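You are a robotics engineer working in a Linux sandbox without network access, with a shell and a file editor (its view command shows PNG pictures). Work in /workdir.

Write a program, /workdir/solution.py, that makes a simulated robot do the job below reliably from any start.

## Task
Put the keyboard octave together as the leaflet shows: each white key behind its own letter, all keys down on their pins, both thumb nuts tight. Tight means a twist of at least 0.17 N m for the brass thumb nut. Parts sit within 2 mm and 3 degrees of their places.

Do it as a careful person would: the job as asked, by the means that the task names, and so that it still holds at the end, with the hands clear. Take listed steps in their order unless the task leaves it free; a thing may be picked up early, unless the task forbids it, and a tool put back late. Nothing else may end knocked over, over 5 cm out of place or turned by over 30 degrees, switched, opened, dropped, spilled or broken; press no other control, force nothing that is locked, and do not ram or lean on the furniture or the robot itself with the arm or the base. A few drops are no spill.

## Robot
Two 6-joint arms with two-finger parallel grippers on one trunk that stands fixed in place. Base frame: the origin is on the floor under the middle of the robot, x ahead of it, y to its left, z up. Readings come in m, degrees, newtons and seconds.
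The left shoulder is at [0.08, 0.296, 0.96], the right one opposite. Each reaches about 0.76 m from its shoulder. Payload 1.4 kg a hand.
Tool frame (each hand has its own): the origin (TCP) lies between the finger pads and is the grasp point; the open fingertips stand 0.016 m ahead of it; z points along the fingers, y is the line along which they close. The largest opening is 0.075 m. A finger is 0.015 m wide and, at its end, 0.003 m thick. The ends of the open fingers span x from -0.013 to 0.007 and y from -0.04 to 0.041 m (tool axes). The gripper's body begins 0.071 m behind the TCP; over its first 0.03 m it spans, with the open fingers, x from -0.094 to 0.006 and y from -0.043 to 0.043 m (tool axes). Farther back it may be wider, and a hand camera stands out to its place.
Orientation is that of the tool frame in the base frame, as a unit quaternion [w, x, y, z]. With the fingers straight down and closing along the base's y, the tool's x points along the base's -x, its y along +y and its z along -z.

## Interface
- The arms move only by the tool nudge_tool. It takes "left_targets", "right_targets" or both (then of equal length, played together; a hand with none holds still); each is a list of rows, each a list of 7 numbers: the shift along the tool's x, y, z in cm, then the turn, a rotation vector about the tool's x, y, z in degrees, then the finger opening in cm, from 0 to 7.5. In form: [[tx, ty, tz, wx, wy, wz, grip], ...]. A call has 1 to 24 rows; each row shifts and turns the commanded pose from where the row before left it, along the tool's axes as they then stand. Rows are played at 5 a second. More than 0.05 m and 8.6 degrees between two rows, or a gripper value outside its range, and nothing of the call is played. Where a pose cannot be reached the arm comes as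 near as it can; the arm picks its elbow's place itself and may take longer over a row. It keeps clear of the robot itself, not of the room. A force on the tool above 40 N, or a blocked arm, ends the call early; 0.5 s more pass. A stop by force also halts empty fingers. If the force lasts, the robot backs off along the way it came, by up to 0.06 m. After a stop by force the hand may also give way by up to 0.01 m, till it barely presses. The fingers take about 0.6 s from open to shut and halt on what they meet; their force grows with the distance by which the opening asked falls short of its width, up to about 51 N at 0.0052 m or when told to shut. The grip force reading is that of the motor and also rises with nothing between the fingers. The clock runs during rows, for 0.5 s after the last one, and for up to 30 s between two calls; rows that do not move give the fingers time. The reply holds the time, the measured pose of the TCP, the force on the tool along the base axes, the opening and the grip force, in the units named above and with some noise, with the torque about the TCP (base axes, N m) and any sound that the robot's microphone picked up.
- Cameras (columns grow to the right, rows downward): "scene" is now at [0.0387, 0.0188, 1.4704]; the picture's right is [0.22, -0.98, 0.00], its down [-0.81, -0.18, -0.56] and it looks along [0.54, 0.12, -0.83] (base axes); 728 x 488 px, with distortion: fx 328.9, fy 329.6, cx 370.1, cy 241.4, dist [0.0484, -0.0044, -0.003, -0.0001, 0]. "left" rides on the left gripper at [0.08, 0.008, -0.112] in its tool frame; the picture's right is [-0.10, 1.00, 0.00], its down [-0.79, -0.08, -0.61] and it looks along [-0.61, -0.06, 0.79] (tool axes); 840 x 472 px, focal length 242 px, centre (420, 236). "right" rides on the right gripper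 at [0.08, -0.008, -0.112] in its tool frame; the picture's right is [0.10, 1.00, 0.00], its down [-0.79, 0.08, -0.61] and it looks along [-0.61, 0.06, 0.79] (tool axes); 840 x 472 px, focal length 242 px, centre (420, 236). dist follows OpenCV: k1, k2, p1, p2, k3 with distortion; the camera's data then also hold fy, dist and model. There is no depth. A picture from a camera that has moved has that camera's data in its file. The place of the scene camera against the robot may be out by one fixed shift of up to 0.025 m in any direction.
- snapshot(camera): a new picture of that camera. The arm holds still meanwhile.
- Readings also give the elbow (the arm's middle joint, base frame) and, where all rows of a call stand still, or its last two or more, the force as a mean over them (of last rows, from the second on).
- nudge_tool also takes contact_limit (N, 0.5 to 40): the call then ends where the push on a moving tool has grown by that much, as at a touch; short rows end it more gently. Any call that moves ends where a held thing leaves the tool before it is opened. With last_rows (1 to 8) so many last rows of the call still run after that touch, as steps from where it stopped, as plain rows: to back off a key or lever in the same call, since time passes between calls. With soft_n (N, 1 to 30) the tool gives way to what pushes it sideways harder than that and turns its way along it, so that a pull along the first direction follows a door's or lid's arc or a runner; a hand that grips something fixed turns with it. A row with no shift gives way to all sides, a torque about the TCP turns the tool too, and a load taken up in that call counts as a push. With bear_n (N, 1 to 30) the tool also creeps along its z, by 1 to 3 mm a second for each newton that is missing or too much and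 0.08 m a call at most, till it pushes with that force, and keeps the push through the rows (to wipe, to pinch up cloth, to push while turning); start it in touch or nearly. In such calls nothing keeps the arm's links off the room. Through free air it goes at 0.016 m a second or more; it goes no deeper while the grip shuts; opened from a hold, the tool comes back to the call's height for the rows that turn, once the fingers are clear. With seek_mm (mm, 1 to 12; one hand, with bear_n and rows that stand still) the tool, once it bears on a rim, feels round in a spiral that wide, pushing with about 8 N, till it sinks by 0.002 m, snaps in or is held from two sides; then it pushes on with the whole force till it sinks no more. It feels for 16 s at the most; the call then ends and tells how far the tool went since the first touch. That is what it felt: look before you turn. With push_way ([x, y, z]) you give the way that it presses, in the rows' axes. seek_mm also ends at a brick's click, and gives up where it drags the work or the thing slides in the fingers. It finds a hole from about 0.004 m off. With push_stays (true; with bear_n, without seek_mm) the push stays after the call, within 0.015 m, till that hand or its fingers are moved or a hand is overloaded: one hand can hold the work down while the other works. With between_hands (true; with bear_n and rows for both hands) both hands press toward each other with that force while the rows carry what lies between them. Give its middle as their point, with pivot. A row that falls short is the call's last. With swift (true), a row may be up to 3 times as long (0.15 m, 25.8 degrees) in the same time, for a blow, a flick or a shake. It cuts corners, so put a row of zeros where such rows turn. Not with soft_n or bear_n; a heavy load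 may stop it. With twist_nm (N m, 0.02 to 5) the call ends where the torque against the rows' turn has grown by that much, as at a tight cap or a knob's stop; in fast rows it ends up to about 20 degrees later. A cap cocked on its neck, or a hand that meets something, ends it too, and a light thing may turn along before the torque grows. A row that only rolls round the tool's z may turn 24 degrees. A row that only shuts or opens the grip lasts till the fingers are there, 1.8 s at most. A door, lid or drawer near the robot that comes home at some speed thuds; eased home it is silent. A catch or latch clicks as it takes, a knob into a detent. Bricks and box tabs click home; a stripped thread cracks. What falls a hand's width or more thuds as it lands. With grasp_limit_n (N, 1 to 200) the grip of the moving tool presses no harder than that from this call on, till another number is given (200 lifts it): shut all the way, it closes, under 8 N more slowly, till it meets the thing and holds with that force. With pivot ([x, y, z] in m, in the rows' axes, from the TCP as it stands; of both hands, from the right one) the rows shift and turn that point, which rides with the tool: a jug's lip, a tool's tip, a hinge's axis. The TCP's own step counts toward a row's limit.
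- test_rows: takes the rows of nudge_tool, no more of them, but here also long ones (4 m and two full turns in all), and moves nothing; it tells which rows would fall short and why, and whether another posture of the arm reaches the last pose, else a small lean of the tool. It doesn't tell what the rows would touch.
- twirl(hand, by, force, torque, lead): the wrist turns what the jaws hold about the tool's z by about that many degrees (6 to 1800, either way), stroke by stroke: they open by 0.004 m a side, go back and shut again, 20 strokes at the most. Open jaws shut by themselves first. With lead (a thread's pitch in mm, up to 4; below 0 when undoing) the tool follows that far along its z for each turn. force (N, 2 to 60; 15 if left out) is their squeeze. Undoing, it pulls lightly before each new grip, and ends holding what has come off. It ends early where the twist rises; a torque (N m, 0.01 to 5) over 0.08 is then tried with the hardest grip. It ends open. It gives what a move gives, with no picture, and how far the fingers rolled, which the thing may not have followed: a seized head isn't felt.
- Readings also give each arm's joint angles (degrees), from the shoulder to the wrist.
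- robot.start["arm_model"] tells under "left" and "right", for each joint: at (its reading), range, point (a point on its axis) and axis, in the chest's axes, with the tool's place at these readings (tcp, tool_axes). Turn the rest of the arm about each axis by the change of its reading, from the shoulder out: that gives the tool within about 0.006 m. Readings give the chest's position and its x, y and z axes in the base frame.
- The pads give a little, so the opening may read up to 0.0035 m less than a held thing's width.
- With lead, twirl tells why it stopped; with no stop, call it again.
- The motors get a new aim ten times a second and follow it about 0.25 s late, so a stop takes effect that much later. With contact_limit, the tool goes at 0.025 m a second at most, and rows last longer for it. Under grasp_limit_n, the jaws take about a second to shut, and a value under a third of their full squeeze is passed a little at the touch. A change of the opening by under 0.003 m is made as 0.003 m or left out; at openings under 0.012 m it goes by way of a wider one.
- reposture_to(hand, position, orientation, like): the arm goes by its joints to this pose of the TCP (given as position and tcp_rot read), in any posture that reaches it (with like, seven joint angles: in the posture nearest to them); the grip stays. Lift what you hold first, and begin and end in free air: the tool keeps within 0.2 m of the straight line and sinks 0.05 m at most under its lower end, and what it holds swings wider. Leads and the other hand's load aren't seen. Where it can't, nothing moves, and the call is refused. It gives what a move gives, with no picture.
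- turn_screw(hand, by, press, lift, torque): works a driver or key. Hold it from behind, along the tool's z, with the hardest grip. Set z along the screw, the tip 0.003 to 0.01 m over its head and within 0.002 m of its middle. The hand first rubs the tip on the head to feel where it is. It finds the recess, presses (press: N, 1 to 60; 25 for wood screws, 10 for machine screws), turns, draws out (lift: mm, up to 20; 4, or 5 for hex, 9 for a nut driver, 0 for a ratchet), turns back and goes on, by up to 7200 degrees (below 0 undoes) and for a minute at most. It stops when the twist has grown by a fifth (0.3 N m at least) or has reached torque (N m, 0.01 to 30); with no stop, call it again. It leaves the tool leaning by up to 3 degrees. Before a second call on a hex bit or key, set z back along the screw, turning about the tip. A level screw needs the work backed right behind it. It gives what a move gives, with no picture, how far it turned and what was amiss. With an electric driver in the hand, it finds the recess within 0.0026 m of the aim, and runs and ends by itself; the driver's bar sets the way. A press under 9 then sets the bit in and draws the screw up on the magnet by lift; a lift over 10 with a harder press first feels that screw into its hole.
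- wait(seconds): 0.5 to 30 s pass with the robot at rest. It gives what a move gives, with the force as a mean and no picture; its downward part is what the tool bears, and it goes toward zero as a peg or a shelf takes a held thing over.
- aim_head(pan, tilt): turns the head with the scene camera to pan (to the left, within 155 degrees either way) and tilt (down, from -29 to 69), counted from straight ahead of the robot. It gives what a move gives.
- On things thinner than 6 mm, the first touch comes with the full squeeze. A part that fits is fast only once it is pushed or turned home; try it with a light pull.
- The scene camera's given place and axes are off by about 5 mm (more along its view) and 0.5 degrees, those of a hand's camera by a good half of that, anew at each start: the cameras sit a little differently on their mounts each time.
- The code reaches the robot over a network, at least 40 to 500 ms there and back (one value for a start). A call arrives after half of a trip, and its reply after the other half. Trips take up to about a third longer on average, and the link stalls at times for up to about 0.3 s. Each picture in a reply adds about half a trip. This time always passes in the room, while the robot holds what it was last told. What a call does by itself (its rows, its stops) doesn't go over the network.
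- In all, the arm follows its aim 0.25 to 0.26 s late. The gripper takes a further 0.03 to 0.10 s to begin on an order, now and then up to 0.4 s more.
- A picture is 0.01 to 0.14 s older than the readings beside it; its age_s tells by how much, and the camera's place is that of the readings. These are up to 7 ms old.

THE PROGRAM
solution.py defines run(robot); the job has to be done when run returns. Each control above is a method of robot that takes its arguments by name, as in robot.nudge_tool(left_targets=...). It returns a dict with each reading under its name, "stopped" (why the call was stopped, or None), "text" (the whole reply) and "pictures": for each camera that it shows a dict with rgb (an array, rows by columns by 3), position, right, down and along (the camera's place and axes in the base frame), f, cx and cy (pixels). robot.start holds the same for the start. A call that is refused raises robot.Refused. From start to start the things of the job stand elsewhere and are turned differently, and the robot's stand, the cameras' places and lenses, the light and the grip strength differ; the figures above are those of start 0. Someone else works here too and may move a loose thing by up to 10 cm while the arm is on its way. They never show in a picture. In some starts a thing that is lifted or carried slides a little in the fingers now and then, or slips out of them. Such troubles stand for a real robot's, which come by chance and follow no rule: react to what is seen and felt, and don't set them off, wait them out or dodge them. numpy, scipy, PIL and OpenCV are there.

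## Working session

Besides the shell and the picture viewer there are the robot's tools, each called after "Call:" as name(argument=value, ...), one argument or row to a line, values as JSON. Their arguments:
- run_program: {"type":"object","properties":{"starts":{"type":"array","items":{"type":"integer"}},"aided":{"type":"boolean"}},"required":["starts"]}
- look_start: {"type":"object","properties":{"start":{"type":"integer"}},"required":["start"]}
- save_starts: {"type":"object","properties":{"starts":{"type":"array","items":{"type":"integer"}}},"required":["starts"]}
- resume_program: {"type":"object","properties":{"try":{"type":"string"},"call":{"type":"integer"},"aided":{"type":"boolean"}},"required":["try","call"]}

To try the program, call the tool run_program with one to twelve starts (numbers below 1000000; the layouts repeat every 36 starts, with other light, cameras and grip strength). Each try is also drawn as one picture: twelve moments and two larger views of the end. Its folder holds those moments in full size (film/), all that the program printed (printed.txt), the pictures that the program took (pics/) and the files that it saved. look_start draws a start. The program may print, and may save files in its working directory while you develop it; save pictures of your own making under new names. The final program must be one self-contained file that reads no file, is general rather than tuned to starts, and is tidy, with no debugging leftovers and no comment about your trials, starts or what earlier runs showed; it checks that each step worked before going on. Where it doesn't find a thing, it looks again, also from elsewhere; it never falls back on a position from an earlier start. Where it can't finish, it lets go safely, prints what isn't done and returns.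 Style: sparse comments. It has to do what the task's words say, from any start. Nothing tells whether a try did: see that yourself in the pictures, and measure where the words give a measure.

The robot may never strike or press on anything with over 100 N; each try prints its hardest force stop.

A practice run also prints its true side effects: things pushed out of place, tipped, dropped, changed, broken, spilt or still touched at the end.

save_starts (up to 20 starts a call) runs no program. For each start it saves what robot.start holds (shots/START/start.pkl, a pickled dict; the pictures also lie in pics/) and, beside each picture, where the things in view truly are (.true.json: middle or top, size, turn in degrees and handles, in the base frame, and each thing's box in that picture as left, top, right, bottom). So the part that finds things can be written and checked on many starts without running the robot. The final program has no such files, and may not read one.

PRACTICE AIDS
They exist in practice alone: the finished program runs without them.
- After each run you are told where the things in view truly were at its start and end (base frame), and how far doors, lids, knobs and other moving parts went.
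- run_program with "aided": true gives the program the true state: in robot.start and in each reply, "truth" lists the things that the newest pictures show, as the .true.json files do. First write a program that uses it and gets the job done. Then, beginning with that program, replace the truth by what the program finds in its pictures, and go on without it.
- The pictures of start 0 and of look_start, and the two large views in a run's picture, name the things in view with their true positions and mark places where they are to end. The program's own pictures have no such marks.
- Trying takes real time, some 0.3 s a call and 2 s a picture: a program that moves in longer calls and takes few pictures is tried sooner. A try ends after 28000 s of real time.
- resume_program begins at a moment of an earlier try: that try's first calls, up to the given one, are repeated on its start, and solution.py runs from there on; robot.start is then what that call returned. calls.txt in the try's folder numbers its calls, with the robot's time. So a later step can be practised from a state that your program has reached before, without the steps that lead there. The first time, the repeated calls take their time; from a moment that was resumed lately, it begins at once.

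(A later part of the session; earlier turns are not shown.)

```bash
cd /workdir; cat src/g_plan.py src/e_arm.py
```

```text
# ---------------------------------------------------------------- planning

class Part(Node):
    def __init__(self, kind, local, parent=None):
        super().__init__(local, SHAPES[kind], parent)
        self.kind, self.merit = kind, 0.0

    @property
    def middle(self):
        return apply(self.world, middle_of(self.kind))


def middle_of(kind):
    corners = np.vstack(SHAPES[kind].corners)
    return (corners.min(0) + corners.max(0)) / 2 * [1, 1, 0]


def alike(kind):
    """The turns that leave a part of this kind as it was."""
    return np.array(LIKENESS.get(kind, [EYE]))


def body_points(kind):
    """Points on the underside of a part."""
    low, high = (np.array([f(c, axis=0) for c in SHAPES[kind].corners]) for f in (np.min, np.max))
    return np.array([(x, y, 0.0) for a, b in zip(low, high) if a[2] < 5
                     for x in np.linspace(a[0], b[0], int((b[0] - a[0]) / 11) + 2)
                     for y in np.linspace(a[1], b[1], int((b[1] - a[1]) / 15) + 2)])


def hull_points(kind):
    """Points on all sides of a part."""
    return np.vstack([body_points(kind), np.vstack(SHAPES[kind].corners)])


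def hand_points(arm, opening):
    """Points on the fingers, and a little outside the gripper's body and the camera."""
    finger = [(6, 17), (6, 9), (6, 0), (6, -12), (6, -27), (7, -45), (-7.7, 13), (-15, 5), (-23, -4), (-34, -16), (-48, -32)]
    points = [(x, side * (opening / 2 + y), z) for x, z in finger for side in (1, -1)
              for y in (0, np.interp(z, [-42, -11.5, 17], [20, 7.7, 3]))]
    wide = 47 + opening / 4
    points += [(x, y, -54 + min(x + 50, 0) / 4) for x in np.linspace(-98, 15, 7) for y in np.linspace(-wide, wide, 7)]
    housing = [(x + 9 * (1 if arm.name == "right" else -1), y, z) for x in (-23, -8, 8, 23) for y in (-23, 0, 23) for z in (-26, 3)]
    return np.vstack([points, apply(arm.mount, housing)])


def finger_pose(x, y, z, yaw, tilt):
    """The tool's pose that has the lowest corner of the fingers at this place."""
    return shift(x, y, z) @ grip_axes(yaw, tilt) @ shift(-6, 0, -17)


class Grasp:
    """A hold of a part: along is where the finger ends lie on it, and tip how high."""

    def __init__(self, along, tip, tilt, width, yaw=0, aside=0.0, final=False, cost=0.0):
        self.pose = finger_pose(along, aside, tip, yaw, tilt)
        self.tip, self.tilt, self.width, self.final = tip, tilt, width, final
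        self.cost, self.seating = cost + ((tilt - 20) / 30) ** 2, 0.0


def grasps_of(kind):
    out = []
    for tilt in (5, 12, 20, 28, 36, 42, 47, 51):
        if kind in LETTERS:
            i = LETTERS.index(kind)
            tip = 10.0 if kind == "F" else 4.0
            out += [Grasp(x + tilt / 4, tip, tilt, TAILS[i], final=tilt < 45, cost=cost) for x, cost in ((-30, 0), (-46, 0.5))]
            out += [Grasp(x, 4, tilt, TAILS[i], yaw, cost=0.3) for x, yaw in ((-62, 0), (-45, 180), (-10, 180), (16, 180))]
            out += [Grasp(-113, 4, tilt, 22.5, 0, head_y(i), cost=0.3), Grasp(-95, 4, tilt, 22.5, 180, head_y(i), cost=0.3)]
        elif kind == "black":
            out += [Grasp(x, 17.5, tilt, 10.2, final=tilt < 45, cost=cost) for x, cost in ((-22, 0), (-38, 0.5))]
            out += [Grasp(x, 17.5, tilt, 10.2, yaw, cost=0.3) for x, yaw in ((-64, 0), (-18, 180), (-45, 180))]
        elif kind == "cheek":
            out += [Grasp(x + 0.45 * tilt, 13, tilt, 26.8, final=tilt < 45, cost=cost) for x, cost in ((-46, 0), (-62, 0.6))]
            out += [Grasp(x, 9, tilt, 26.8, cost=cost) for x, cost in ((-75, 0.2), (-100, 0.5), (-122, 1.0))]
        elif kind == "rail":
            out += [Grasp(x, 4, tilt, 17.8, final=tilt < 40, cost=cost) for x, cost in ((-55, 0), (-30, 0.3), (-78, 0.4), (0, 0.8))]
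        else:
            out.append(Grasp(tilt / 8 - 6, 3.5, tilt, 23.5, final=tilt < 50))
    return out


class Relief:
    """How high things stand on the table, on a grid."""
    CORNER, CELL, SIZE = np.array([100.0, -760.0]), 2.0, (450, 720)

    def __init__(self, things, clutter):
        self.heights = clutter.astype(np.float32)
        for thing in things:
            self.add(thing)
        self.grow()

    @classmethod
    def cells(cls, points):
        return (points[..., :2] - cls.CORNER) / cls.CELL

    @classmethod
    def patch(cls, points):
        mask = np.zeros(cls.SIZE, np.uint8)
        return cv2.fillConvexPoly(mask, cv2.convexHull(np.round(cls.cells(points)[:, ::-1]).astype(np.int32)), 1) > 0

    def add(self, thing):
        solids = list(thing.shape.corners)
        if thing.kind == "leaflet":
            solids = [np.array([(x, y, (a + 12) * 1.73) for x in (a - 6, 240) for y in (-218, 218)]) for a in range(0, 150, 12)]
        if thing.kind == "frame":
            solids += [np.array([(x + dx, y, z) for dx in (-3, 3) for y in (-80, 80)])
                       for x, z in ((PIN_X, PIN_TOP), (1.7, GUIDE_TOP), (-46.4, GUIDE_TOP))]
            solids += [np.array([(STUD_X + dx, y + dy, STUD_TOP) for dx in (-6, 6) for dy in (-6, 6)]) for y in (STUD_Y, -STUD_Y)]
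        for corners in solids:
            corners = apply(thing.world, corners)
            self.heights = np.maximum(self.heights, self.patch(corners) * np.float32(corners[:, 2].max() - TABLE))

    def grow(self):
        self.grown = [cv2.dilate(self.heights, cv2.getStructuringElement(cv2.MORPH_ELLIPSE, (n, n))) for n in (3, 9, 17)]

    @classmethod
    def sample(cls, layer, poses, points):
        """The layer's values under these points at each pose, and the points' heights."""
        world = points.astype(np.float32) @ poses[:, :3, :3].transpose(0, 2, 1).astype(np.float32) + poses[:, None, :3, 3]
        cells = np.clip(np.round(cls.cells(world)).astype(int), 0, np.array(cls.SIZE) - 1)
        return layer[cells[..., 0], cells[..., 1]], world[..., 2] - TABLE

    def room(self, poses, points, margin=0):
        """The least height of the points above what stands under them, at each pose."""
        under, height = self.sample(self.grown[margin], poses, points)
        return (height - under).min(1)


def widen(mask, mm):
    size = 2 * int(mm / Relief.CELL) + 1
    return cv2.dilate(mask.astype(np.uint8), cv2.getStructuringElement(cv2.MORPH_ELLIPSE, (size, size))) > 0


def strain(arm, tools, opening, relief=None):
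    """What it costs to bring the tool to each pose from above. It is infinite where that can't be done."""
    slack = np.minimum(arm.slack(tools), arm.slack(shift(z=40) @ tools))
    cost = np.where(slack > 7, 10 / np.maximum(slack, 1), np.inf)
    able = np.nonzero(slack > 7)[0]
    if relief is not None and len(able):
        points = hand_points(arm, opening)
        cost[able] += np.where(relief.room(tools[able], points) > 0, relief.room(tools[able], points, 1) <= 0, np.inf)
    return cost


class Planner:
    """Finds holds and resting places that lead a part of one kind to its seat."""

    def __init__(self, holds, kind, relief, ground, parking):
        self.holds, self.kind, self.relief, self.ground, self.parking = holds, kind, relief, ground, parking

    def table(self, poses, relief):
        """Costs of each hold at each pose, and the likeness of the pose that it suits best. The seat has no relief."""
        options = poses[:, None] @ alike(self.kind)
        costs = np.full((len(self.holds),) + options.shape[:2], np.inf)
        for cost, (arm, grasp) in zip(costs, self.holds):
            if grasp.final or relief:
                tools = options.reshape(-1, 4, 4) @ grasp.pose
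                seating = 0.0 if relief else grasp.seating + arm.stretch(tools)
                cost[:] = (grasp.cost + seating + strain(arm, tools, grasp.width + 10, relief)).reshape(cost.shape)
        return costs.min(2), options[np.arange(len(poses)), costs.argmin(2)]

    def spots(self):
        """Free resting places and their costs."""
        yaws = [0] if self.kind == "nut" else range(0, 360 // len(alike(self.kind)), 15)
        cells = np.argwhere(self.ground[::8, ::8] & (self.relief.grown[1][::8, ::8] == 0)) * 8 * Relief.CELL + Relief.CORNER
        poses = np.concatenate([np.tile(shift(z=TABLE) @ turn(z=yaw) @ shift(*-middle_of(self.kind)), (len(cells), 1, 1))
                                for yaw in yaws])
        poses[:, :2, 3] += np.tile(cells, (len(yaws), 1))
        points = body_points(self.kind)
        poses = poses[Relief.sample(self.ground, poses, points)[0].all(1) & (self.relief.room(poses, points, 1) > -1)]
        costs = 0.7 * (self.relief.room(poses, points, 2) < -1)
        keep = np.random.default_rng(0).permutation(len(poses))[:2500 // len(alike(self.kind))]
        return poses[keep], costs[keep]

    def routes(self, seat, stops):
        """For each hold the cost of the rest of the way, and where it sets the part down (None is the seat)."""
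        cost = self.table(seat[None], None)[0][:, 0]
        ends = [None] * len(cost)
        if stops:
            poses, extra = self.spots()
            table, turned = self.table(poses, self.relief)
            for _ in range(stops if len(poses) else 0):
                onward = table + (table + cost[:, None]).min(0) + extra + 4
                for i, spot in enumerate(onward.argmin(1)):
                    if onward[i, spot] < cost[i] or self.parking:
                        cost[i], ends[i] = onward[i, spot], turned[i, spot]
        return cost, ends

    def carry(self, start, seat, relief=None):
        """The first leg from start: cost, arm, grasp, the pose to take the part for and where to set it down."""
        first, turned = (t[:, 0] for t in self.table(start[None], relief or self.relief))
        best = (np.inf,)
        for stops in ((2,) if self.parking else (0, 2)) if np.isfinite(first).any() else ():
            if best[0] > 7:
                cost, ends = self.routes(seat, stops)
                cost = cost + first + np.array([np.inf if self.parking and end is None else 0 for end in ends])
                i = cost.argmin()
                best = (cost[i], *self.holds[i], turned[i], ends[i])
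        return best if np.isfinite(best[0]) else None

    def drag(self, start):
        """A way to draw a part nearer with a fingertip on its top: the arm and the tool's first and last pose."""
        corners = np.vstack(SHAPES[self.kind].corners)
        low, high = corners.min(0), corners.max(0)
        top = 16.0 if self.kind in LETTERS else high[2]
        ends = {"nut": [(0, 0)], "black": [(-68, 0), (-12, 0)]}.get(self.kind, [(low[0] + 15, 0), (high[0] - 15, 0)])
        middle, points, options = middle_of(self.kind), body_points(self.kind), []
        for arm in {arm for arm, _ in self.holds}:
            for x, y in ends:
                spot = np.array([x, middle[1] if x < middle[0] else y, top])
                first = apply(start, spot)
                radial = np.degrees(np.arctan2(*(first - arm.chain.points[0])[1::-1]))
                for way in radial + np.arange(-60, 61, 15):
                    poses = trail(start, spot, middle, -turn(z=way)[:3, 0] * 10, 15)
                    hits = np.cumsum(self.relief.room(poses, points) < -1)
                    for n in (5, 9, 14):
                        for tilt in (30, 40, 48, 54):
                            tools = np.array([finger_pose(*apply(p, spot), radial, tilt) for p in poses[:n + 1:n // 4]]
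                                             + [finger_pose(*apply(poses[n], spot), radial, tilt)])
                            cost = strain(arm, tools, 0, self.relief).max() + tilt / 30 + n / 15 + hits[n] / 2
                            if np.isfinite(cost) and Relief.sample(self.ground, poses[n:n + 1], points)[0].mean() > 0.7:
                                options.append((cost, poses[n], arm, tools[0], tools[-1]))
        if not options:
            return None
        after = self.table(np.array([option[1] for option in options]), self.relief)[0].min(0)
        return options[np.argmin(np.minimum(after, 9) + [option[0] for option in options])][2:]


def trail(start, spot, middle, step, count):
    """The poses of a part that is drawn along by one spot, and swings in behind it."""
    poses = [start]
    for _ in range(count):
        point = apply(poses[-1], spot)
        lever = (point - apply(poses[-1], middle)) * [1.6, 1.6, 0]
        swing = np.degrees(np.cross(lever, step)[2] / (lever @ lever + 400))
        poses.append(shift(*point + step) @ turn(z=swing) @ shift(*-point) @ poses[-1])
    return np.array(poses)


def seats():
    """Name, kind and pose on the frame of each part, in the leaflet's order."""
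    out = [(f"key {k}", k, shift(PIN_X, y, FELT)) for k, y in zip(LETTERS, WHITE_Y)]
    out += [(f"black key {k} sharp", "black", shift(PIN_X, y, FELT)) for k, y in zip("CDFGA", BLACK_Y)]
    sides = (("left", STUD_Y), ("right", -STUD_Y))
    out += [(f"{side} cheek block", "cheek", shift(STUD_X, y, BOARD)) for side, y in sides]
    out += [("stop rail", "rail", shift(STUD_X, 0, CHEEK_TOP) @ turn(z=90))]
    return out + [(f"{side} thumb nut", "nut", shift(STUD_X, y, RAIL_TOP)) for side, y in sides]


MOUNTS = {"left": (79.79, 7.67, -110.8, -28.44, -31.38, 91.77), "right": (80.11, -7.82, -110.6, -30.57, -27.71, 81.12)}
FRICTION = np.array([0.4, 1.5, 1.0, 1.1, 0.85, 0.75])  # degrees by which a moving joint trails its aim
SHAKE = np.array([0.13, 0.05, 0.05, 0.05, 0.05, 0.05])  # degrees by which a small step may be out
BULGES = np.array([(80, 0, -112, 1), (-35, 45, -85, 1), (-35, -45, -85, 1), (0, 0, 0, 1), (-45, 0, -160, 1)])
TRUNK = 193.0
ROW_UNITS = np.r_[np.full(3, 0.1), np.full(3, np.degrees(1))]
CHOICES = [np.nonzero([n >> i & 1 for i in range(6)])[0] for n in range(1, 64)]


class Stopped(Trouble):
    """The robot ended a move early."""


def between(a, b, share):
    return a @ untwist(twist(inv(a) @ b) * share)


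def paces(a, b, pace, ease):
    """Shares of the way between two poses, one for each row."""
    step = inv(a) @ b
    count = int(max(np.linalg.norm(step[:3, 3]), 4.5 * angle_of(step)) / pace) + 1
    return np.r_[np.arange(1.0, count), count - np.array([0.45, 0.12, 0.0] if ease else [0.0])] / count


class Arm:
    """One arm with the model of its errors. Its poses are true ones, in the world that the cameras see."""

    def __init__(self, robot, name):
        start = robot.start
        self.robot, self.name = robot, name
        chest = pose(np.array(start["chest position"]) * 1000, np.array(start["chest axes"]).T)
        self.chain = Chain(start["arm_model"][name], chest)
        self.mount = untwist(np.r_[MOUNTS[name][:3], np.radians(MOUNTS[name][3:])])
        self.offsets, self.base, self.fix = np.zeros(6), EYE, EYE
        self.read(start)
        self.aim, self.sent, self.grip, self.load = self.q, self.chain.forward(self.q), 75.0, np.zeros(6)
        self.lags = np.c_[np.zeros(6), FRICTION, np.zeros(6)]
        self.doubt = np.array([np.diag([0.5, 0.3, 0.3 * (0 < i < 4)]) ** 2 for i in range(6)])
        self.stick = np.full((6, 2), 0.25)

    def read(self, reply):
        name = self.name
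        q = np.array(reply[name + "_joint angles"])[JOINTS]
        read = read_pose(reply[name + "_position"], reply[name + "_tcp_rot"])
        tool, points, _ = self.chain.links(q)
        weights = np.r_[np.full(3, 1 / 0.05), np.full(3, 1 / np.radians(0.05))]
        miss = np.r_[read[:3, 3] - tool[:3, 3], rotvec(read[:3, :3] @ tool[:3, :3].T)] * weights
        jac = self.chain.rates(q) * weights[:, None]
        self.q = q + np.linalg.solve(jac.T @ jac + np.eye(6) / 0.035 ** 2, jac.T @ miss)
        self.opening, self.reply = reply[name + "_opening"] * 1000, reply
        self.force, self.moment = np.array(reply[name + "_force"]), np.array(reply[name + "_moment"])

    def model(self, q):
        return self.fix @ self.base @ self.chain.forward(q + self.offsets)

    @property
    def pose(self):
        return self.model(self.q)

    def joints(self, goal, slack=4.0):
        """The joint readings at which the tool has this pose, or None if it is out of easy reach."""
        q = self.chain.solve(inv(self.fix @ self.base) @ goal)
        if q is None:
            return None
        return q - self.offsets if self.chain.slack(q - self.offsets) > slack else None

    def slack(self, goals):
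        """Degrees to spare at each of these poses. There are none where the hand would meet the trunk."""
        goals = inv(self.fix @ self.base) @ goals
        clear = (goals[:, 0] @ BULGES.T).min(1) > TRUNK
        return np.where(clear, self.chain.slack(self.chain.guess(goals) - self.offsets), -1.0)

    def stretch(self, goals):
        """What it costs that the elbow is nearly straight at these poses, where small steps come out badly."""
        elbow = self.chain.guess(inv(self.fix @ self.base) @ goals)[:, 2] - self.offsets[2]
        return (np.maximum(60 - np.nan_to_num(elbow), 0) / 10) ** 2

    def rates(self, point):
        back = self.fix @ self.base
        rates = self.chain.rates(self.q + self.offsets, apply(inv(back), point))
        return np.vstack([back[:3, :3] @ rates[:3], back[:3, :3] @ rates[3:]])

    def features(self, q, way):
        reach = np.linalg.norm((self.chain.forward(q)[:3, 3] - self.chain.points[0])[:2])
        return np.c_[np.ones(6), way * np.ones(6), np.full(6, (reach - 400) / 100)]

    def lead(self, q, way=0.0):
        """The aim that brings the joints to q against gravity and friction, coming this way."""
        return q + self.load + (self.lags * self.features(q, way)).sum(1)

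    def call(self, control, **arguments):
        """The reply of a control, or None if it is refused."""
        try:
            self.read(getattr(self.robot, control)(**arguments))
        except self.robot.Refused:
            return None
        return self.reply

    def rows(self, start, end, size):
        """The rows from one aim to the next. The robot takes two decimals, so the rest is carried over."""
        goal = self.chain.forward(end)
        step = twist(inv(self.sent) @ goal) * ROW_UNITS * np.any(start != end)
        count = int(max(np.linalg.norm(step[:3]) / 4.9, np.linalg.norm(step[3:]) / 8.5) / size) + 1
        if count == 1:
            self.sent = self.sent @ untwist(step.round(2) / ROW_UNITS)
            return [[*step.round(2), self.grip / 10]]
        stops = np.linspace(start, end, count + 1)
        return [row for a, b in zip(stops, stops[1:]) for row in self.rows(a, b, size)]

    def play(self, aims, **options):
        size = 3 if options.get("swift") else 1
        rows = np.array([row for a, b in zip([self.aim, *aims], aims) for row in self.rows(a, b, size)])
        for part in np.array_split(rows, (len(rows) + 23) // 24):
            reply = self.call("nudge_tool", **{self.name + "_targets": part.tolist()}, **options)
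            if not reply or reply["stopped"] or "out of reach" in reply["text"]:
                self.resume()
                raise Stopped(f"the {self.name} arm stopped ({reply and reply['stopped'] or 'out of reach'})")
        self.aim = aims[-1]

    def resume(self):
        """Makes the aim known, at the start and after the robot has changed it."""
        self.load = np.zeros(6)
        self.aim = self.lead(self.q)
        t = self.chain.forward(self.aim)
        if not self.call("reposture_to", hand=self.name, position=(t[:3, 3] / 1000).tolist(),
                         orientation=np.roll(Rotation.from_matrix(t[:3, :3]).as_quat(), 1).tolist(),
                         like=self.reply[self.name + "_joint angles"]):
            self.aim = self.q
        self.sent = self.chain.forward(self.aim)

    def squeeze(self, opening):
        self.grip = float(np.clip(opening, 0, 75))
        self.play([self.aim] * 3)

    def follow(self, path, learn=True, **options):
        """Leads the joints through these readings, and learns how far they trail."""
        way, last, aims = np.zeros(6), self.q, []
        for q in path:
            way, last = np.clip(way + (q - last) / 0.3, -1, 1), q
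            aims.append(self.lead(q, way))
        self.play(aims + aims[-1:] + [self.lead(last)], **options)
        for i, x in enumerate(self.features(last, way)):
            if learn and abs(way[i]) == 1:
                gain = self.doubt[i] @ x / (x @ self.doubt[i] @ x + 0.3 ** 2)
                self.lags[i] += gain * np.clip(last[i] - self.q[i], -1.5, 1.5)
                self.doubt[i] += np.diag([0.06, 0.02, 0.0]) ** 2 - np.outer(gain, x @ self.doubt[i])

    def reachable(self, poses):
        path = [self.joints(goal, 1.0) for goal in poses]
        if any(q is None for q in path):
            raise Trouble(f"the {self.name} arm can't reach along its way")
        return path

    def path(self, goals, pace):
        return self.reachable([between(here, goal, share) for here, goal in zip([self.pose, *goals], goals)
                               for share in paces(here, goal, pace, goal is goals[-1])])

    def move(self, *goals, pace=30.0, **options):
        """Goes through these poses along straight lines."""
        self.follow(self.path(goals, pace), **options)

    def swing(self, *stops, pace=34.0):
        """Goes through these joint readings, easing into each."""
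        path = [self.q]
        for q in stops:
            first = path[-1]
            path += [first + (q - first) * share for share in paces(self.model(first), self.model(q), pace, True)]
        self.follow(path[1:])

    def rise(self, height, pace=12.0):
        """Goes straight up, or by the shoulder where that is out of reach."""
        goal = shift(z=height) @ self.pose
        if self.joints(goal, 1.5) is None or self.chain.slack(self.q) < 1.5:
            self.swing(self.q + np.eye(6)[1] * height / self.arc(np.zeros(3))[2], pace=pace)
        else:
            self.move(goal, pace=pace)

    def haul(self, goal, pace=8.0):
        """Goes to a pose against a load, and then lets the joints go slack."""
        path = self.path([goal], pace)
        for q in path + path[-1:]:
            self.follow([q], learn=False)
            self.load = np.clip(self.load + 0.6 * (q - self.q), -9, 9)
        self.relax()

    def relax(self):
        self.load = np.zeros(6)
        self.play([self.lead(self.q)] * 2)

    def arc(self, point):
        """How a point of the tool moves for each degree of the shoulder."""
        return self.rates(apply(self.pose, point))[:3, 1]

    def dip(self, point, floor):
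        """Brings a point of the tool to a height with the shoulder alone, so that it keeps to a known arc."""
        q = self.q.copy()
        for _ in range(3):
            q[1] += (floor - apply(self.pose, point)[2]) / self.arc(point)[2]
            self.follow(np.linspace(self.q, q, 5)[1:], learn=False)
            if apply(self.pose, point)[2] < floor + 1.0:
                return True
        return False

    def lower(self, goal, point, spare=1.0, push=9.0):
        """Goes down to a pose, and aims deeper by up to push while a point of the tool stays above it."""
        extra = 0.0
        while True:
            self.move(shift(z=-extra) @ goal, pace=5.0, learn=False)
            short = (apply(self.pose, point) - apply(goal, point))[2]
            if short < spare or extra >= push:
                return short < spare
            extra = min(extra + max(short, 2.0), push)

    def step(self, change):
        """Moves joints by small angles, with a short pulse of their aims that breaks the friction."""
        way, before = np.sign(change), self.q
        side = (np.arange(6), (way > 0).astype(int))
        pulse = self.lead(before, way) + way * (self.stick[side] + np.minimum(np.abs(change) / 0.55, 1.0 + np.abs(change)))
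        self.play([self.lead(before)] * int(np.abs(self.lead(before) - self.aim).max() > 0.3) + [pulse, self.lead(before + change)])
        moved = (self.q - before) * way
        short = np.where(moved < 0.03, np.minimum(np.abs(change), 0.2) + 0.1, np.abs(change) - moved)
        self.stick[side] = np.clip(self.stick[side] + np.abs(way) * np.clip(short, -0.35, 0.35), -0.6, 1.3)
        stray = (self.q - before) * (moved <= 0)
        self.load = np.clip(self.load - np.clip(stray, -0.8, 0.8) * (np.abs(stray) > 0.45), -3, 3)

    def miss(self, goal, point, scale, glide=False):
        """How far a point of the tool is from its goal in units of scale, and what the joints do about it.

        With glide, the level part is what will be left after a dip."""
        here, weights = self.pose, np.diag(1 / np.r_[scale[:3], np.radians(scale[3:])])
        miss = np.r_[apply(goal, point) - apply(here, point), rotvec(goal[:3, :3] @ here[:3, :3].T)]
        rates = self.rates(apply(here, point))
        if glide:
            weights[:2, 2] = -np.diag(weights)[:2] * rates[:2, 1] / rates[2, 1]
        return weights @ miss, weights @ rates

    def correct(self, miss, jac):
        """One step against a miss, with those joints that promise the least error."""
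        noise, options = (jac ** 2).sum(0), []
        for chosen in CHOICES:
            part, change = jac[:, chosen], np.zeros(6)
            change[chosen] = np.linalg.solve(part.T @ part + np.diag(noise[chosen]) * 0.02, part.T @ miss)
            cost = ((miss - jac @ change) ** 2).sum() + noise[chosen] @ (SHAKE[chosen] ** 2 + (0.15 * change[chosen]) ** 2)
            options.append((cost, change))
        change = min(options, key=lambda option: option[0])[1]
        self.step(change * min(1.0, 1.5 / np.abs(change).max()))

    def settle(self, goal, point, scale, glide=False, tries=12):
        """Steps till a point of the tool is within scale (mm and degrees, world axes) of its goal."""
        for _ in range(tries):
            miss, jac = self.miss(goal, point, scale, glide)
            if np.abs(miss).max() < 1:
                break
            self.correct(miss, jac)
        self.stick = 0.25 + 0.8 * (self.stick - 0.25)

    def look(self, sigma=(2.0, 0.4)):
        """A picture of the hand camera, the node of the tool and the node of the hand that hides things."""
        tool = Node(self.pose, sigma=spread(*sigma))
        picture = self.robot.snapshot(camera=self.name)["pictures"][self.name]
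        return View(picture, Node(self.mount, parent=tool)), tool, Node(EYE, hand_shape(self.opening), tool, margin=1.5)
```

```bash
cd /workdir; cat src/c_vis.py src/f_see.py; cat dev/main.py
```

```text
# ---------------------------------------------------------------- fitting shapes to pictures

GLARE = -0.17  # pixels by which an edge seems to lie toward its dark side
ROUGHNESS = 0.3  # mm by which a shape may be out for each pixel that an edge may be out


class Node:
    """A pose, in the world or on a parent. Where it has a spread, a fit may move it about its prior."""

    def __init__(self, local, shape=None, parent=None, sigma=None, margin=0.0, weight=1.0):
        self.local, self.shape, self.parent, self.sigma = local.copy(), shape, parent, sigma
        self.prior, self.margin, self.weight = local.copy(), margin, weight
        self.cov, self.seen, self.score = None, 0, 0.0

    @property
    def world(self):
        return self.local if self.parent is None else self.parent.world @ self.local

    def chain(self):
        return [self] + ([] if self.parent is None else self.parent.chain())


class View:
    """A picture with the node of its camera."""

    def __init__(self, picture, camera):
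        self.camera, self.rgb, self.glare, self.slopes = camera, np.asarray(picture["rgb"]), GLARE, {}
        self.focal = np.array([picture["f"], picture.get("fy", picture["f"])], float)
        self.centre = np.array([picture["cx"], picture["cy"]], float) - 0.5
        self.dist = np.array(picture.get("dist", [0] * 5), float)
        self.size = np.array(self.rgb.shape[1::-1])
        self.image = cv2.GaussianBlur(self.rgb.astype(np.float32), (0, 0), 0.6)

    def project(self, points):
        """Pixels of points that are given in the camera's axes."""
        xy = points[..., :2] / np.maximum(points[..., 2:], 1.0)
        if self.dist.any():
            k1, k2, p1, p2, k3 = self.dist
            x, y = np.clip(xy[..., 0], -2, 2), np.clip(xy[..., 1], -2, 2)
            r = x * x + y * y
            gain = 1 + r * (k1 + r * (k2 + r * k3))
            xy = np.stack([x * gain + 2 * p1 * x * y + p2 * (r + 2 * x * x),
                           y * gain + p1 * (r + 2 * y * y) + 2 * p2 * x * y], -1)
        return xy * self.focal + self.centre

    def pixels(self, points):
        return self.project(apply(inv(self.camera.world), points))

    def landing(self, points, moves):
        """Columns and rows of world points after each of these moves."""
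        moves = (inv(self.camera.world) @ moves).astype(np.float32)
        points = points.astype(np.float32) @ moves[:, :3, :3].transpose(0, 2, 1) + moves[:, None, :3, 3]
        uv = np.clip(np.round(self.project(points)).astype(int), 0, self.size - 1)
        return uv[..., 0], uv[..., 1]

    def inside(self, uv, border=4):
        return ((uv >= border) & (uv <= self.size - 1 - border)).all(-1)

    def colours(self, uv):
        flat = uv.reshape(-1, uv.shape[-2], 2).astype(np.float32) if uv.ndim > 2 else uv[None].astype(np.float32)
        out = [cv2.remap(self.image, flat[i:i + 30000], None, cv2.INTER_CUBIC, borderMode=cv2.BORDER_REPLICATE)
               for i in range(0, len(flat), 30000)]
        return np.concatenate(out).reshape(uv.shape[:-1] + (3,))

    def shows(self, points, screens):
        local = apply(inv(self.camera.world), points)
        return (local[:, 2] > 20) & self.inside(self.project(local)) & self.clear(points, screens)

    def tints(self, table, screens=()):
        """Lightness, red over green and green over blue, as logarithms against the colour at these table points."""
        base = np.median(self.colours(self.pixels(table[self.shows(table, screens)])), axis=0)
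        mix = np.array([[1 / 3, 1 / 3, 1 / 3], [1, -1, 0], [0, 1, -1]], np.float32)
        return np.log((np.maximum(self.image, 0) + 6) / (base + 6)) @ mix.T

    def clear(self, points, bodies, own=None):
        """Which of these world points no body hides."""
        eye, free = self.camera.world[:3, 3], np.ones(len(points), bool)
        for body in bodies:
            back = inv(body.world)
            margin = body.margin if body.margin and body is not own else -0.08
            free[free] = ~body.shape.hides(apply(back, eye), apply(back, points[free]), margin)
        return free


class Edges:
    """The edge points of some bodies that a view shows."""

    def __init__(self, view, bodies, screens=()):
        self.view, self.bodies = view, bodies
        eye, parts = view.camera.world[:3, 3], []
        for index, body in enumerate(bodies):
            points, tangents, lines = body.shape.edges(apply(inv(body.world), eye))
            world = apply(body.world, points)
            local = apply(inv(view.camera.world), world)
            keep = (local[:, 2] > 20) & view.inside(view.project(local)) & (world[:, 2] > TABLE - 15)
            keep[keep] = view.clear(world[keep], list(bodies) + list(screens), body)
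            parts.append((points[keep], tangents[keep], lines[keep] + 10000 * index, np.nonzero(keep)[0]))
        self.points, self.tangents, self.lines, self.index = (np.concatenate(p) for p in zip(*parts))
        self.owner = self.lines // 10000
        self.place()
        lines = np.unique(self.lines, return_inverse=True)[1]
        self.share = (np.bincount(lines, self.density)[lines] + 2) ** -0.5
        self.room = np.full(len(self.uv), 99.0)
        if len(self.uv) > 1:
            i, j = cKDTree(self.uv).query_pairs(9.0, output_type="ndarray").T
            gap = self.uv[j] - self.uv[i]
            across = np.abs((gap * self.normal[i]).sum(1))
            rival = (self.lines[i] != self.lines[j]) & (np.abs((self.normal[i] * self.normal[j]).sum(1)) > 0.85)
            rival &= (across > 0.4) & ((gap ** 2).sum(1) - across ** 2 < 16)
            for side in (i, j):
                np.minimum.at(self.room, side[rival], across[rival])

    def place(self):
        self.world, tangents = np.empty_like(self.points), np.empty_like(self.points)
        for index, body in enumerate(self.bodies):
            mine = self.owner == index
            self.world[mine] = apply(body.world, self.points[mine])
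            tangents[mine] = self.tangents[mine] @ body.world[:3, :3].T
        self.uv = self.view.pixels(self.world)
        along = self.view.pixels(self.world + tangents) - self.uv
        self.density = np.clip(np.linalg.norm(along, axis=1) * 0.8, 0.1, 1.0)
        self.normal = unit(along)[:, ::-1] * [-1, 1]
        self.noise = np.hypot(0.9, ROUGHNESS * self.view.focal[0] / apply(inv(self.view.camera.world), self.world)[:, 2])

    def profiles(self, reach):
        """Colour change across each edge, at half-pixel steps and pooled with its neighbours on the line."""
        steps = np.arange(-reach - 1.0, reach + 1.01, 0.5)
        across = self.uv[:, None] + steps[:, None] * self.normal[:, None]
        along = self.normal[:, None, ::-1] * [1, -1]
        colour = sum(self.view.colours(across + s * along) for s in (-1.0, 0.0, 1.0)) / 3
        slope = (colour[:, 2:] - colour[:, :-2]) * (160 / (colour[:, 1:-1].mean(2, keepdims=True) + 60)) ** 0.5
        linked = ((np.diff(self.lines) == 0) & (np.diff(self.index) == 1))[:, None, None]
        pooled, count = slope.copy(), np.ones((len(slope), 1, 1))
        pooled[1:] += 0.6 * linked * slope[:-1]
        pooled[:-1] += 0.6 * linked * slope[1:]
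        count[1:] += 0.6 * linked
        count[:-1] += 0.6 * linked
        self.light = (pooled / count).mean(2)
        return steps[1:-1], np.linalg.norm(pooled / count, axis=2)

    def search(self, reach):
        """Finds the picture's edge near each point."""
        if not len(self.uv):
            self.target, self.trust, self.polarity, self.strength = self.uv, np.zeros(0), np.zeros(0), np.zeros(0)
            return
        steps, slope = self.profiles(reach)
        peak = (slope[:, 1:-1] >= slope[:, :-2]) & (slope[:, 1:-1] > slope[:, 2:])
        width = np.minimum(0.7 * reach, np.maximum(0.45 * self.room, 0.35 * reach))[:, None]
        merit = peak * np.sqrt(slope[:, 1:-1]) * np.exp(-0.5 * (steps[1:-1] / width) ** 2)
        best, rows = merit.argmax(1) + 1, np.arange(len(slope))
        before, top, after = (slope[rows, best + k] for k in (-1, 0, 1))
        offset = steps[best] + 0.25 * np.clip((before - after) / np.minimum(before - 2 * top + after, -1e-6), -1, 1)
        self.strength = top * (merit.max(1) > 0)
        self.polarity = np.clip(self.light[rows, best] / 25, -1, 1)
        self.target = self.uv + offset[:, None] * self.normal
        self.trust = self.strength ** 2 / (self.strength ** 2 + 64) * self.density
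        self.trust *= np.clip((self.room - 1.5) / 2.5, 0.05, 1) * np.array([b.weight for b in self.bodies])[self.owner]

    def misses(self):
        return ((self.target - self.uv) * self.normal).sum(1) - self.view.glare * self.polarity

    def jacobian(self, free):
        gradient = np.stack([((self.view.pixels(self.world + 0.1 * e) - self.uv) * self.normal).sum(1) * 10
                             for e in np.eye(3)], 1)
        out = np.zeros((len(self.uv), 6 * len(free)))
        for k, node in enumerate(free):
            sign = np.array([node in b.chain() for b in self.bodies], float)[self.owner]
            sign -= node in self.view.camera.chain()
            if sign.any():
                t = node.world
                g = gradient @ t[:3, :3]
                out[:, 6 * k:6 * k + 6] = sign[:, None] * np.c_[g, np.cross(apply(inv(t), self.world), g)]
        return out


def fit(scenes, reaches=(5, 3, 2, 1.5)):
    """Moves the free nodes till the edges match. Scenes are (view, bodies, screens)."""
    free = []
    for view, bodies, _ in scenes:
        for node in view.camera.chain() + [n for b in bodies for n in b.chain()]:
            if node.sigma is not None and node not in free:
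                free.append(node)
    views = [scene[0] for scene in scenes]
    stiffness = np.concatenate([n.sigma for n in free] + [np.full(len(views), 0.1)]) ** -2.0
    for reach in reaches:
        sets = [Edges(*scene) for scene in scenes]
        for edges in sets:
            edges.search(reach)
        for width in (0.8 * reach, 0.5 * reach, 0.3 * reach):
            normal = np.diag(stiffness)
            pull = -stiffness * np.concatenate([twist(inv(n.prior) @ n.local) for n in free]
                                               + [[view.glare - GLARE for view in views]])
            for edges, own in zip(sets, np.eye(len(sets))):
                miss, jac = edges.misses(), np.c_[edges.jacobian(free), np.outer(edges.polarity, own)]
                weight = edges.trust / edges.noise ** 2 / (1 + (miss / width / edges.noise) ** 2) ** 2
                normal = normal + jac.T @ (jac * weight[:, None])
                pull = pull + jac.T @ (weight * miss)
            steps = np.linalg.solve(normal, pull)
            for node, step in zip(free, steps[:-len(views)].reshape(-1, 6)):
                node.local = node.local @ untwist(step)
            for edges, step in zip(sets, steps[-len(views):]):
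                edges.view.glare += step
                edges.place()
    cov = np.linalg.inv(normal)
    for k, node in enumerate(free):
        node.cov = cov[6 * k:6 * k + 6, 6 * k:6 * k + 6]
    for body in {b for edges in sets for b in edges.bodies}:
        body.seen, body.score = 0.0, np.zeros(2)
    for edges in sets:
        count = edges.density * np.clip((edges.room - 1.5) / 2.5, 0.05, 1)
        match = (np.abs(edges.misses()) < 0.9 * edges.noise) * np.clip((edges.strength - 2) / 5, 0, 1)
        for index, body in enumerate(edges.bodies):
            mine = edges.owner == index
            body.seen += count[mine].sum()
            body.score += np.array([match[mine], np.ones(mine.sum())]) @ (count * edges.share)[mine]
    for body in {b for edges in sets for b in edges.bodies}:
        body.score = body.score[0] / max(body.score[1], 0.3)
    return sets


def slope_maps(view, blur):
    """Edge strength of the picture for eight directions."""
    if blur in view.slopes:
        return view.slopes[blur]
    image = cv2.GaussianBlur(np.sqrt(view.image + 8), (0, 0), 0.6)
    gx, gy = cv2.Sobel(image, -1, 1, 0) / 8, cv2.Sobel(image, -1, 0, 1) / 8
    xx, xy, yy = (gx * gx).sum(2), (gx * gy).sum(2), (gy * gy).sum(2)
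    maps = []
    for a in np.arange(8) * np.pi / 8:
        power = np.cos(a) ** 2 * xx + 2 * np.cos(a) * np.sin(a) * xy + np.sin(a) ** 2 * yy
        share = power / (xx + yy + 1e-6)
        maps.append(cv2.GaussianBlur((power / (power + 0.12) * share ** 2).astype(np.float32), (0, 0), blur))
    view.slopes = {blur: np.stack(maps)}
    return view.slopes[blur]


def merits(maps, edges, moves):
    """How well the edge points would lie on the picture's edges after each of these moves in the world."""
    weight = edges.density * edges.share * np.clip((edges.room - 1.0) / 2.5, 0.2, 1)
    way = np.round(np.arctan2(edges.normal[:, 1], edges.normal[:, 0]) / (np.pi / 8)).astype(int) % 8
    u, v = edges.view.landing(edges.world, moves)
    return maps[way, v, u] @ weight / max(weight.sum(), 1e-6)


def moves_about(centre, steps):
    """Moves in the world, from rows of shifts (mm) and turns (degrees) in the axes of the pose centre."""
    moves = np.tile(EYE, (len(steps), 1, 1))
    moves[:, :3, 3], moves[:, :3, :3] = steps[:, :3], Rotation.from_rotvec(steps[:, 3:], degrees=True).as_matrix()
    return centre @ moves @ inv(centre)


def grid(*spans):
    """All combinations of (reach, step) along six axes."""
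    axes = [np.arange(-(reach // step), reach // step + 1) * step if reach else [0.0] for reach, step in spans]
    return np.stack(np.meshgrid(*axes), -1).reshape(-1, 6)


def peaks(steps, values, gap, count):
    """The best rows of steps that differ by gap somewhere."""
    out, values = [], values.copy()
    while len(out) < count and values.max() > -np.inf:
        out.append(values.argmax())
        values[(np.abs(steps - steps[out[-1]]) < gap).all(1)] = -np.inf
    return out


# ---------------------------------------------------------------- finding things with the hand cameras

def plane(x0, x1, y0, y1, z, step):
    x, y = np.meshgrid(np.arange(x0, x1 + 0.01, step), np.arange(y0, y1 + 0.01, step))
    return np.c_[x.ravel(), y.ravel(), np.full(x.size, z)]


def feltness(tints):
    return np.clip((tints[..., 1] - tints[..., 2] - 0.25) / 0.3, 0, 1)


FELT_SPOTS = np.vstack([plane(x, x, -75, 75, FELT, 15) for x in (-52, -41, -2, 6, 55, 65, 76)])
BARE_SPOTS = np.vstack([plane(x, x, -90, 90, BOARD, 15) for x in (-64, -28, -16, 20, 40, 90)]
                       + [plane(-50, 80, y, y, BOARD, 10) for y in (-90, 90)])


def find_hand(view, tool, frame, screens, sigma):
    """Places the tool's node by the bare frame, from a guess that may be out by several sigma (mm, degrees)."""
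    random, centre = np.random.default_rng(0), pose(tool.world[:3, 3])
    felt = feltness(view.tints(apply(frame.world, plane(-200, 100, -350, 350, 0, 15)), screens))
    spots = [apply(frame.world, s) for s in (FELT_SPOTS, BARE_SPOTS)]
    spots = [s[view.shows(s, screens)] for s in spots]
    edges, scale = Edges(view, [frame], screens), np.repeat(sigma, 3) * [1, 1, 0.6, 1, 1, 1]
    steps = random.normal(size=(6000, 6))
    for blur, jump in ((6, 0.5), (4, 0.4), (3, 0.3), (2, 0.2), (1.5, 0.12), (1.2, 0.08), (1.0, 0)):
        moves, soft = moves_about(centre, steps * scale), cv2.GaussianBlur(felt, (0, 0), blur)
        inside, outside = (soft[view.landing(s, moves)[::-1]].mean(1) for s in spots)
        value = inside - outside - 0.004 * (steps ** 2).sum(1)
        if blur < 3:
            value += merits(slope_maps(view, blur), edges, moves)
        if jump:
            best = steps[np.argsort(-value)[:100]]
            steps = np.repeat(best, 20, 0) + random.multivariate_normal(
                np.zeros(6), 0.3 * np.cov(best.T) + np.eye(6) * (jump / 3) ** 2, 2000)
    found = []
    for i in peaks(steps, value, 0.3, 4):
        tool.local = inv(moves[i]) @ tool.prior
        fit([(view, [frame], screens)], (5, 3, 2, 1.5))
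        found.append((frame.score, tool.local))
    frame.score, tool.local = max(found, key=lambda item: item[0])


def find(view, body, others, screens, spans, tries=3):
    """Searches round the body's pose, as far as spans says along its axes, and fits it there."""
    start, world, screens = body.local, body.world, list(others) + list(screens)
    edges, random = Edges(view, [body], screens), np.random.default_rng(0)
    body.score = body.seen = 0.0
    if len(edges.uv) < 12:
        return
    centre = world @ shift(*np.vstack(body.shape.corners).mean(0) * [1, 1, 0])
    (reach, pitch), maps = np.array(spans, float).T, slope_maps(view, 1.2)

    def rate(steps):
        value = [merits(maps, edges, moves_about(centre, part)) for part in np.array_split(steps, len(steps) // 2000 + 1)]
        return np.concatenate(value) - 0.01 * ((steps / np.maximum(reach, 1e-6)) ** 2).sum(1)

    steps = grid(*spans)
    value = rate(steps)
    for jump in (0.4, 0.25, 0.12):
        best = steps[peaks(steps, value, 1.5 * jump * pitch + 1e-6, 40)]
        a, b, c = best[random.integers(len(best), size=(3, 700))]
        more = a + random.uniform(0, 0.5, (700, 1)) ** 2 * 2 * (b - c) + random.normal(size=(700, 6)) * pitch * jump
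        steps, value = np.vstack([steps, more]), np.r_[value, rate(more)]
    found = []
    for i in peaks(steps, value, 1.6 * pitch + 1e-6, tries):
        if value[i] < value.max() - 0.05:
            break
        body.local = body.prior = start @ inv(world) @ moves_about(centre, steps[i:i + 1])[0] @ world
        fit([(view, [body], screens)], (3, 2, 1.5))
        found.append((body.score + value[i], body.score, body.seen, body.local))
    _, body.score, body.seen, body.local = max(found, key=lambda item: item[0])


def fit_mount(arm, shots):
    """Finds how the camera sits on the hand from pictures of the fingers. Shots are (view, opening)."""
    tool = Node(shift(z=2 * TABLE))
    camera = Node(arm.mount, parent=tool, sigma=np.r_[2.0, 2.0, 3.0, np.radians([0.4] * 3)])
    scenes, cameras = [], [view.camera for view, _ in shots]
    for view, opening in shots:
        view.camera = camera
        scenes.append((view, [Node(shift(y=side * opening / 2), finger_shape(side), tool) for side in (1, -1)], []))
    steps = grid((5, 1), (5, 1), (8, 1), (0, 0), (0, 0), (0, 0))
    moves = moves_about(tool.world, steps)
    value = sum(merits(slope_maps(scene[0], 1.0), Edges(*scene), moves) for scene in scenes)
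    camera.local = shift(*-steps[value.argmax(), :3]) @ camera.local
    fit(scenes, (3, 2, 1.5))
    arm.mount = camera.local
    for (view, _), own in zip(shots, cameras):
        view.camera, own.local = own, arm.mount


def fit_arm(arm, sights):
    """Sets the arm's errors from joint readings and the tool nodes that go with them. It tells how many agree."""
    scale = np.r_[np.full(6, 3.0), 18, 18, 10, np.radians([0.5, 0.5, 0.7])]
    middle, arm.fix = shift(450, 0, 800), EYE
    weights = [np.linalg.inv(np.linalg.cholesky(4 * tool.cov + np.diag(spread(0.7, 0.2) ** 2))) for _, tool in sights]

    def misses(x):
        arm.offsets, arm.base = x[:6] * scale[:6], middle @ untwist(x[6:] * scale[6:]) @ inv(middle)
        return np.concatenate([w @ twist(inv(arm.model(q)) @ tool.local) for w, (q, tool) in zip(weights, sights)])

    x = np.zeros(12)
    for k in range(7):
        miss = misses(x)
        jac = np.stack([(misses(x + 0.01 * e) - miss) * 100 for e in np.eye(12)], 1)
        weight = np.repeat(1 / (1 + (miss.reshape(-1, 6) ** 2).sum(1) / 12 * (k > 1)), 6)
        x -= np.linalg.solve(jac.T @ (jac * weight[:, None]) + np.eye(12), jac.T @ (weight * miss) + x)
    return (np.abs(misses(x)).reshape(-1, 6).max(1) < 4).sum()
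import sys,glob,types,pickle,time,os,traceback
os.environ['OMP_NUM_THREADS']='1'
sys.path.insert(0,'/workdir/dev')
S=types.ModuleType('sol'); sys.modules['sol']=S
for _f in sorted(glob.glob('/workdir/src/*.py')): exec(compile(open(_f).read(),_f,'exec'),S.__dict__)
import numpy as np, cv2
from lib0 import Log
np.set_printoptions(suppress=True,linewidth=220,precision=2)
_src=open('/workdir/dev/dv.py').read(); exec(_src[_src.index('def tw('):_src.index('def sheet(')],S.__dict__); tw=S.tw
class G: n=0; t=0; depth=0; out=None; last=None; seat=None; t0=time.time(); pics=True; job=None; fr=None
def say(*a):
    if G.out is None: G.out=open('trace.txt','a')
    print('%4d %4.0f'%(G.n,G.t),' '*G.depth,*a,file=G.out,flush=True)
class L2(Log):
    def put(s,name,kw,r):
        Log.put(s,name,kw,r); G.n+=name!='start'; G.t=r.get('t',G.t)
        if r.get('stopped'): say('STOPPED',r['stopped'])
        for line in r.get('text','').splitlines():
            if any(w in line.lower() for w in ('sound','heard','out of reach')): say('TEXT',line[:200])
_fit=S.fit
def fit(scenes,*a):
    G.last=scenes[0]
    if len(scenes[0][1])>1 or getattr(scenes[0][1][0],'shape',None) is S.SHAPES['frame']: G.fr=scenes[0]
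    return _fit(scenes,*a)
S.fit=fit
def overlay(tag):
    if G.pics and G.last:
        sc=G.last
        if tag.startswith('sight') and G.fr is not sc and G.fr[0] is sc[0]: sc=(sc[0],list(G.fr[1])+list(sc[1])[:len(sc[1])==1 and hasattr(sc[1][0],'kind')],sc[2][:1])
        e=S.Edges(*sc); e.search(1.5)
        if len(e.uv)>3: cv2.imwrite('d%04d_%s.jpg'%(G.n,tag),S.draw(e,2,flip=G.last[0].size[0]>800),[1,88])
def wrapm(cls,name,before=None,after=None,pic=False):
    f=getattr(cls,name)
    def g(self,*a,**k):
        if before: say(name,before(self,*a,**k))
        G.depth+=1; n=G.n
        try: r=f(self,*a,**k)
        except Exception as e:
            G.depth-=1; say(name,'RAISED',repr(e))
            if pic: overlay(name+'X')
            raise
        G.depth-=1
        if after:
            x=after(self,r,*a,**k)
            if x is not None: say(name+'=',x)
        if pic: overlay(name)
        return r
    setattr(cls,name,g)
def rel(h): return '' if h.held is None or G.seat is None else '%s'%tw(S.inv(G.seat)@h.pose@h.held.local)
def P(p): return '%s(%d,%d,%d)%.2f'%(p.kind,*p.middle[:2],S.heading(p.world),p.merit)
def setseat(h,seat): G.seat=seat; return h.held.kind
def setfix(h,*a): G.fix=h.fix; return ''
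H,J=S.Hand,S.Job
wrapm(J,'survey',None,lambda j,r:'frame %s %.2f '%(tw(j.bench.frame.world)[[0,1,5]],j.bench.frame.score)+' '.join(map(P,j.bench.loose))+' missing %s'%j.bench.missing())
wrapm(J,'carry',lambda j,part,leg,seat:'%s %s cost %.1f tilt %d at %s -> %s'%(P(part),leg[1].name,leg[0],leg[2].tilt,S.apply(leg[2].pose,S.TIP).round(),None if leg[4] is None else tw(leg[4])[[0,1,5]].round()),lambda j,r,*a:'%s real %.0f'%(r,time.time()-G.t0))
wrapm(H,'calibrate',None,lambda h,r:'%s off %s base %s'%(h.name,h.offsets,tw(h.base)))
wrapm(H,'locate',None,lambda h,r,part,reach:'%.2f/%d fix %s yaw %.1f'%(G.last[1][0].score,G.last[1][0].seen,h.fix[:3,3],S.heading(part.world)),True)
wrapm(H,'pick',None,lambda h,r,*a:r and 'open %.1f score %.2f in hand %s'%(h.opening,h.held.score,tw(h.grasp.pose@h.held.local)),True)
wrapm(H,'thread',setseat)
wrapm(H,'seat',lambda h,*s:'')
wrapm(H,'sight',None,lambda h,r,*a,**k:'%s fr %.2f'%(rel(h),h.bench.frame.score)+('' if h.held is None else ' held %.2f %s'%(h.held.score,tw(h.grasp.pose@h.held.local)[[0,2,4]])),True)
for m in("dip","lower"): wrapm(S.Arm,m,None,lambda h,r,*a,**k:'%s %s'%(r,rel(h)) if h.held is not None else None)
wrapm(H,'inspect',None,lambda h,r,*a:'%s %.2f'%(tw(r),G.last[1][0].score),True)
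for m in('press','drag','pull_frame','set_down'): wrapm(H,m,lambda h,*a:h.name)
wrapm(S.Arm,'haul',lambda h,g:'open %.1f'%h.opening,lambda h,r,g:tw(S.inv(g)@h.pose))
def save(job):
    r=job.robot
    for o in [job]+job.hands: o.robot=None
    keep=[h.reply for h in job.hands]
    for h in job.hands: h.reply={k:v for k,v in h.reply.items() if k!='pictures'}
    pickle.dump((job,G.n),open('ck%04d.pkl'%G.n,'wb'))
    for o in [job]+job.hands: o.robot=r
    say('checkpoint',G.n,len(job.bench.todo))
def restore(robot,path):
    job,G.n=pickle.load(open(path,'rb')); r=L2(robot)
    for o in [job]+job.hands: o.robot=r
    return job
_p=J.persist
def persist(self,*a): _p(self,*a); save(self)
J.persist=persist
def guarded(f):
    try: f()
    except Exception as e: say(traceback.format_exc()); print('ENDED',repr(e))
def reshape(job):
    b=job.bench; b.frame.shape=S.frame_shape()
    for k,s in b.fitted: b.frame.shape.join(S.SHAPES[k],s)
    for p in b.loose: p.shape=S.SHAPES[p.kind]
    return job
_c=S.Arm.call
def call(self,*a,**k):
    if G.n>G.limit: raise SystemError('call limit')
    return _c(self,*a,**k)
S.Arm.call=call; G.limit=1e9
def record(name):
    f=getattr(H,name)
    def g(self,*a,**k):
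        try: return f(self,*a,**k)
        finally:
            b=self.bench
            pickle.dump(dict(n=G.n,what=name,tool=self.pose,mount=self.mount,open=self.opening,frame=b.frame.world,fitted=list(b.fitted),loose=[(q.kind,q.world) for q in b.loose],
                held=None if self.held is None else (self.held.kind,self.held.local),grasp=self.grasp and self.grasp.pose,width=self.grasp and self.grasp.width,hand=self.name,seat=G.seat,score=(b.frame.score,self.held and self.held.score)),open('views.pkl','ab'))
    setattr(H,name,g)
for _n in('sight','locate','pick'): record(_n)
def views(run,base=0):
    from lib0 import load
    d=rundir(run); L=load(d); f=open(d+'/views.pkl','rb'); out=[]
    while 1:
        try: o=pickle.load(f)
        except EOFError: return out
        ps=list(L[o['n']-base][2]['pictures'].values()) if o['n']-base<len(L) else []
        if ps and ps[0]['file']: o['p']=ps[0]; out.append(o)
def scene_of(o):
    tool=S.Node(o['tool']); v=S.View(dict(o['p'],rgb=cv2.imread(o['p']['file'])[:,:,::-1].copy()),S.Node(o['mount'],parent=tool))
    fr=S.Part('frame',o['frame']); fr.shape=S.frame_shape()
    for k,s in o['fitted']: fr.shape.join(S.SHAPES[k],s)
    return v,tool,S.Node(S.EYE,S.hand_shape(o['open']),tool,margin=1.5),fr
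wrapm(H,'work_down',lambda h,p,*a:'%.1f'%(S.inv(G.seat)@p)[2,3],lambda h,r,*a:r)
wrapm(H,'tighten',lambda h,seat,g,a,b:'%s tilt %d %d..%d'%(h.name,g.tilt,a,b),lambda h,r,*a:'real %.0f'%(time.time()-G.t0))
wrapm(H,'wrench',None,lambda h,r,place,last,idle:'%.2f idle %.2f at %.0f'%(r,idle,S.heading(S.inv(place)@h.pose@S.inv(h.grasp.pose))))
wrapm(H,'stroke',None,lambda h,r,place,a,b,*x,**k:'%s tq %.2f open %.1f'%(tw(S.inv(place@S.turn(z=b))@h.pose@S.inv(h.grasp.pose)),h.twist_at(place),h.opening))
wrapm(J,'scan',lambda j,k:j.bench.missing(),lambda j,r,k:' '.join(map(P,j.bench.loose)))
wrapm(H,'withdraw',None,None)
def main(robot):
    job=S.Job(L2(robot)); G.job=job
    try: job.prepare(); job.assemble(); print('DONE real %.0f'%(time.time()-G.t0))
    except S.Trouble as e: say(traceback.format_exc()); print('GAVE UP at',job.done,e); job.give_up()
    except Exception as e: say(traceback.format_exc()); print('CRASH at',job.done,repr(e))
def rundir(run):
    a=str(run).split('.'); return glob.glob('/workdir/runs/%03d_start%s'%(int(a[0]),a[1] if a[1:] else '*'))[0]
```

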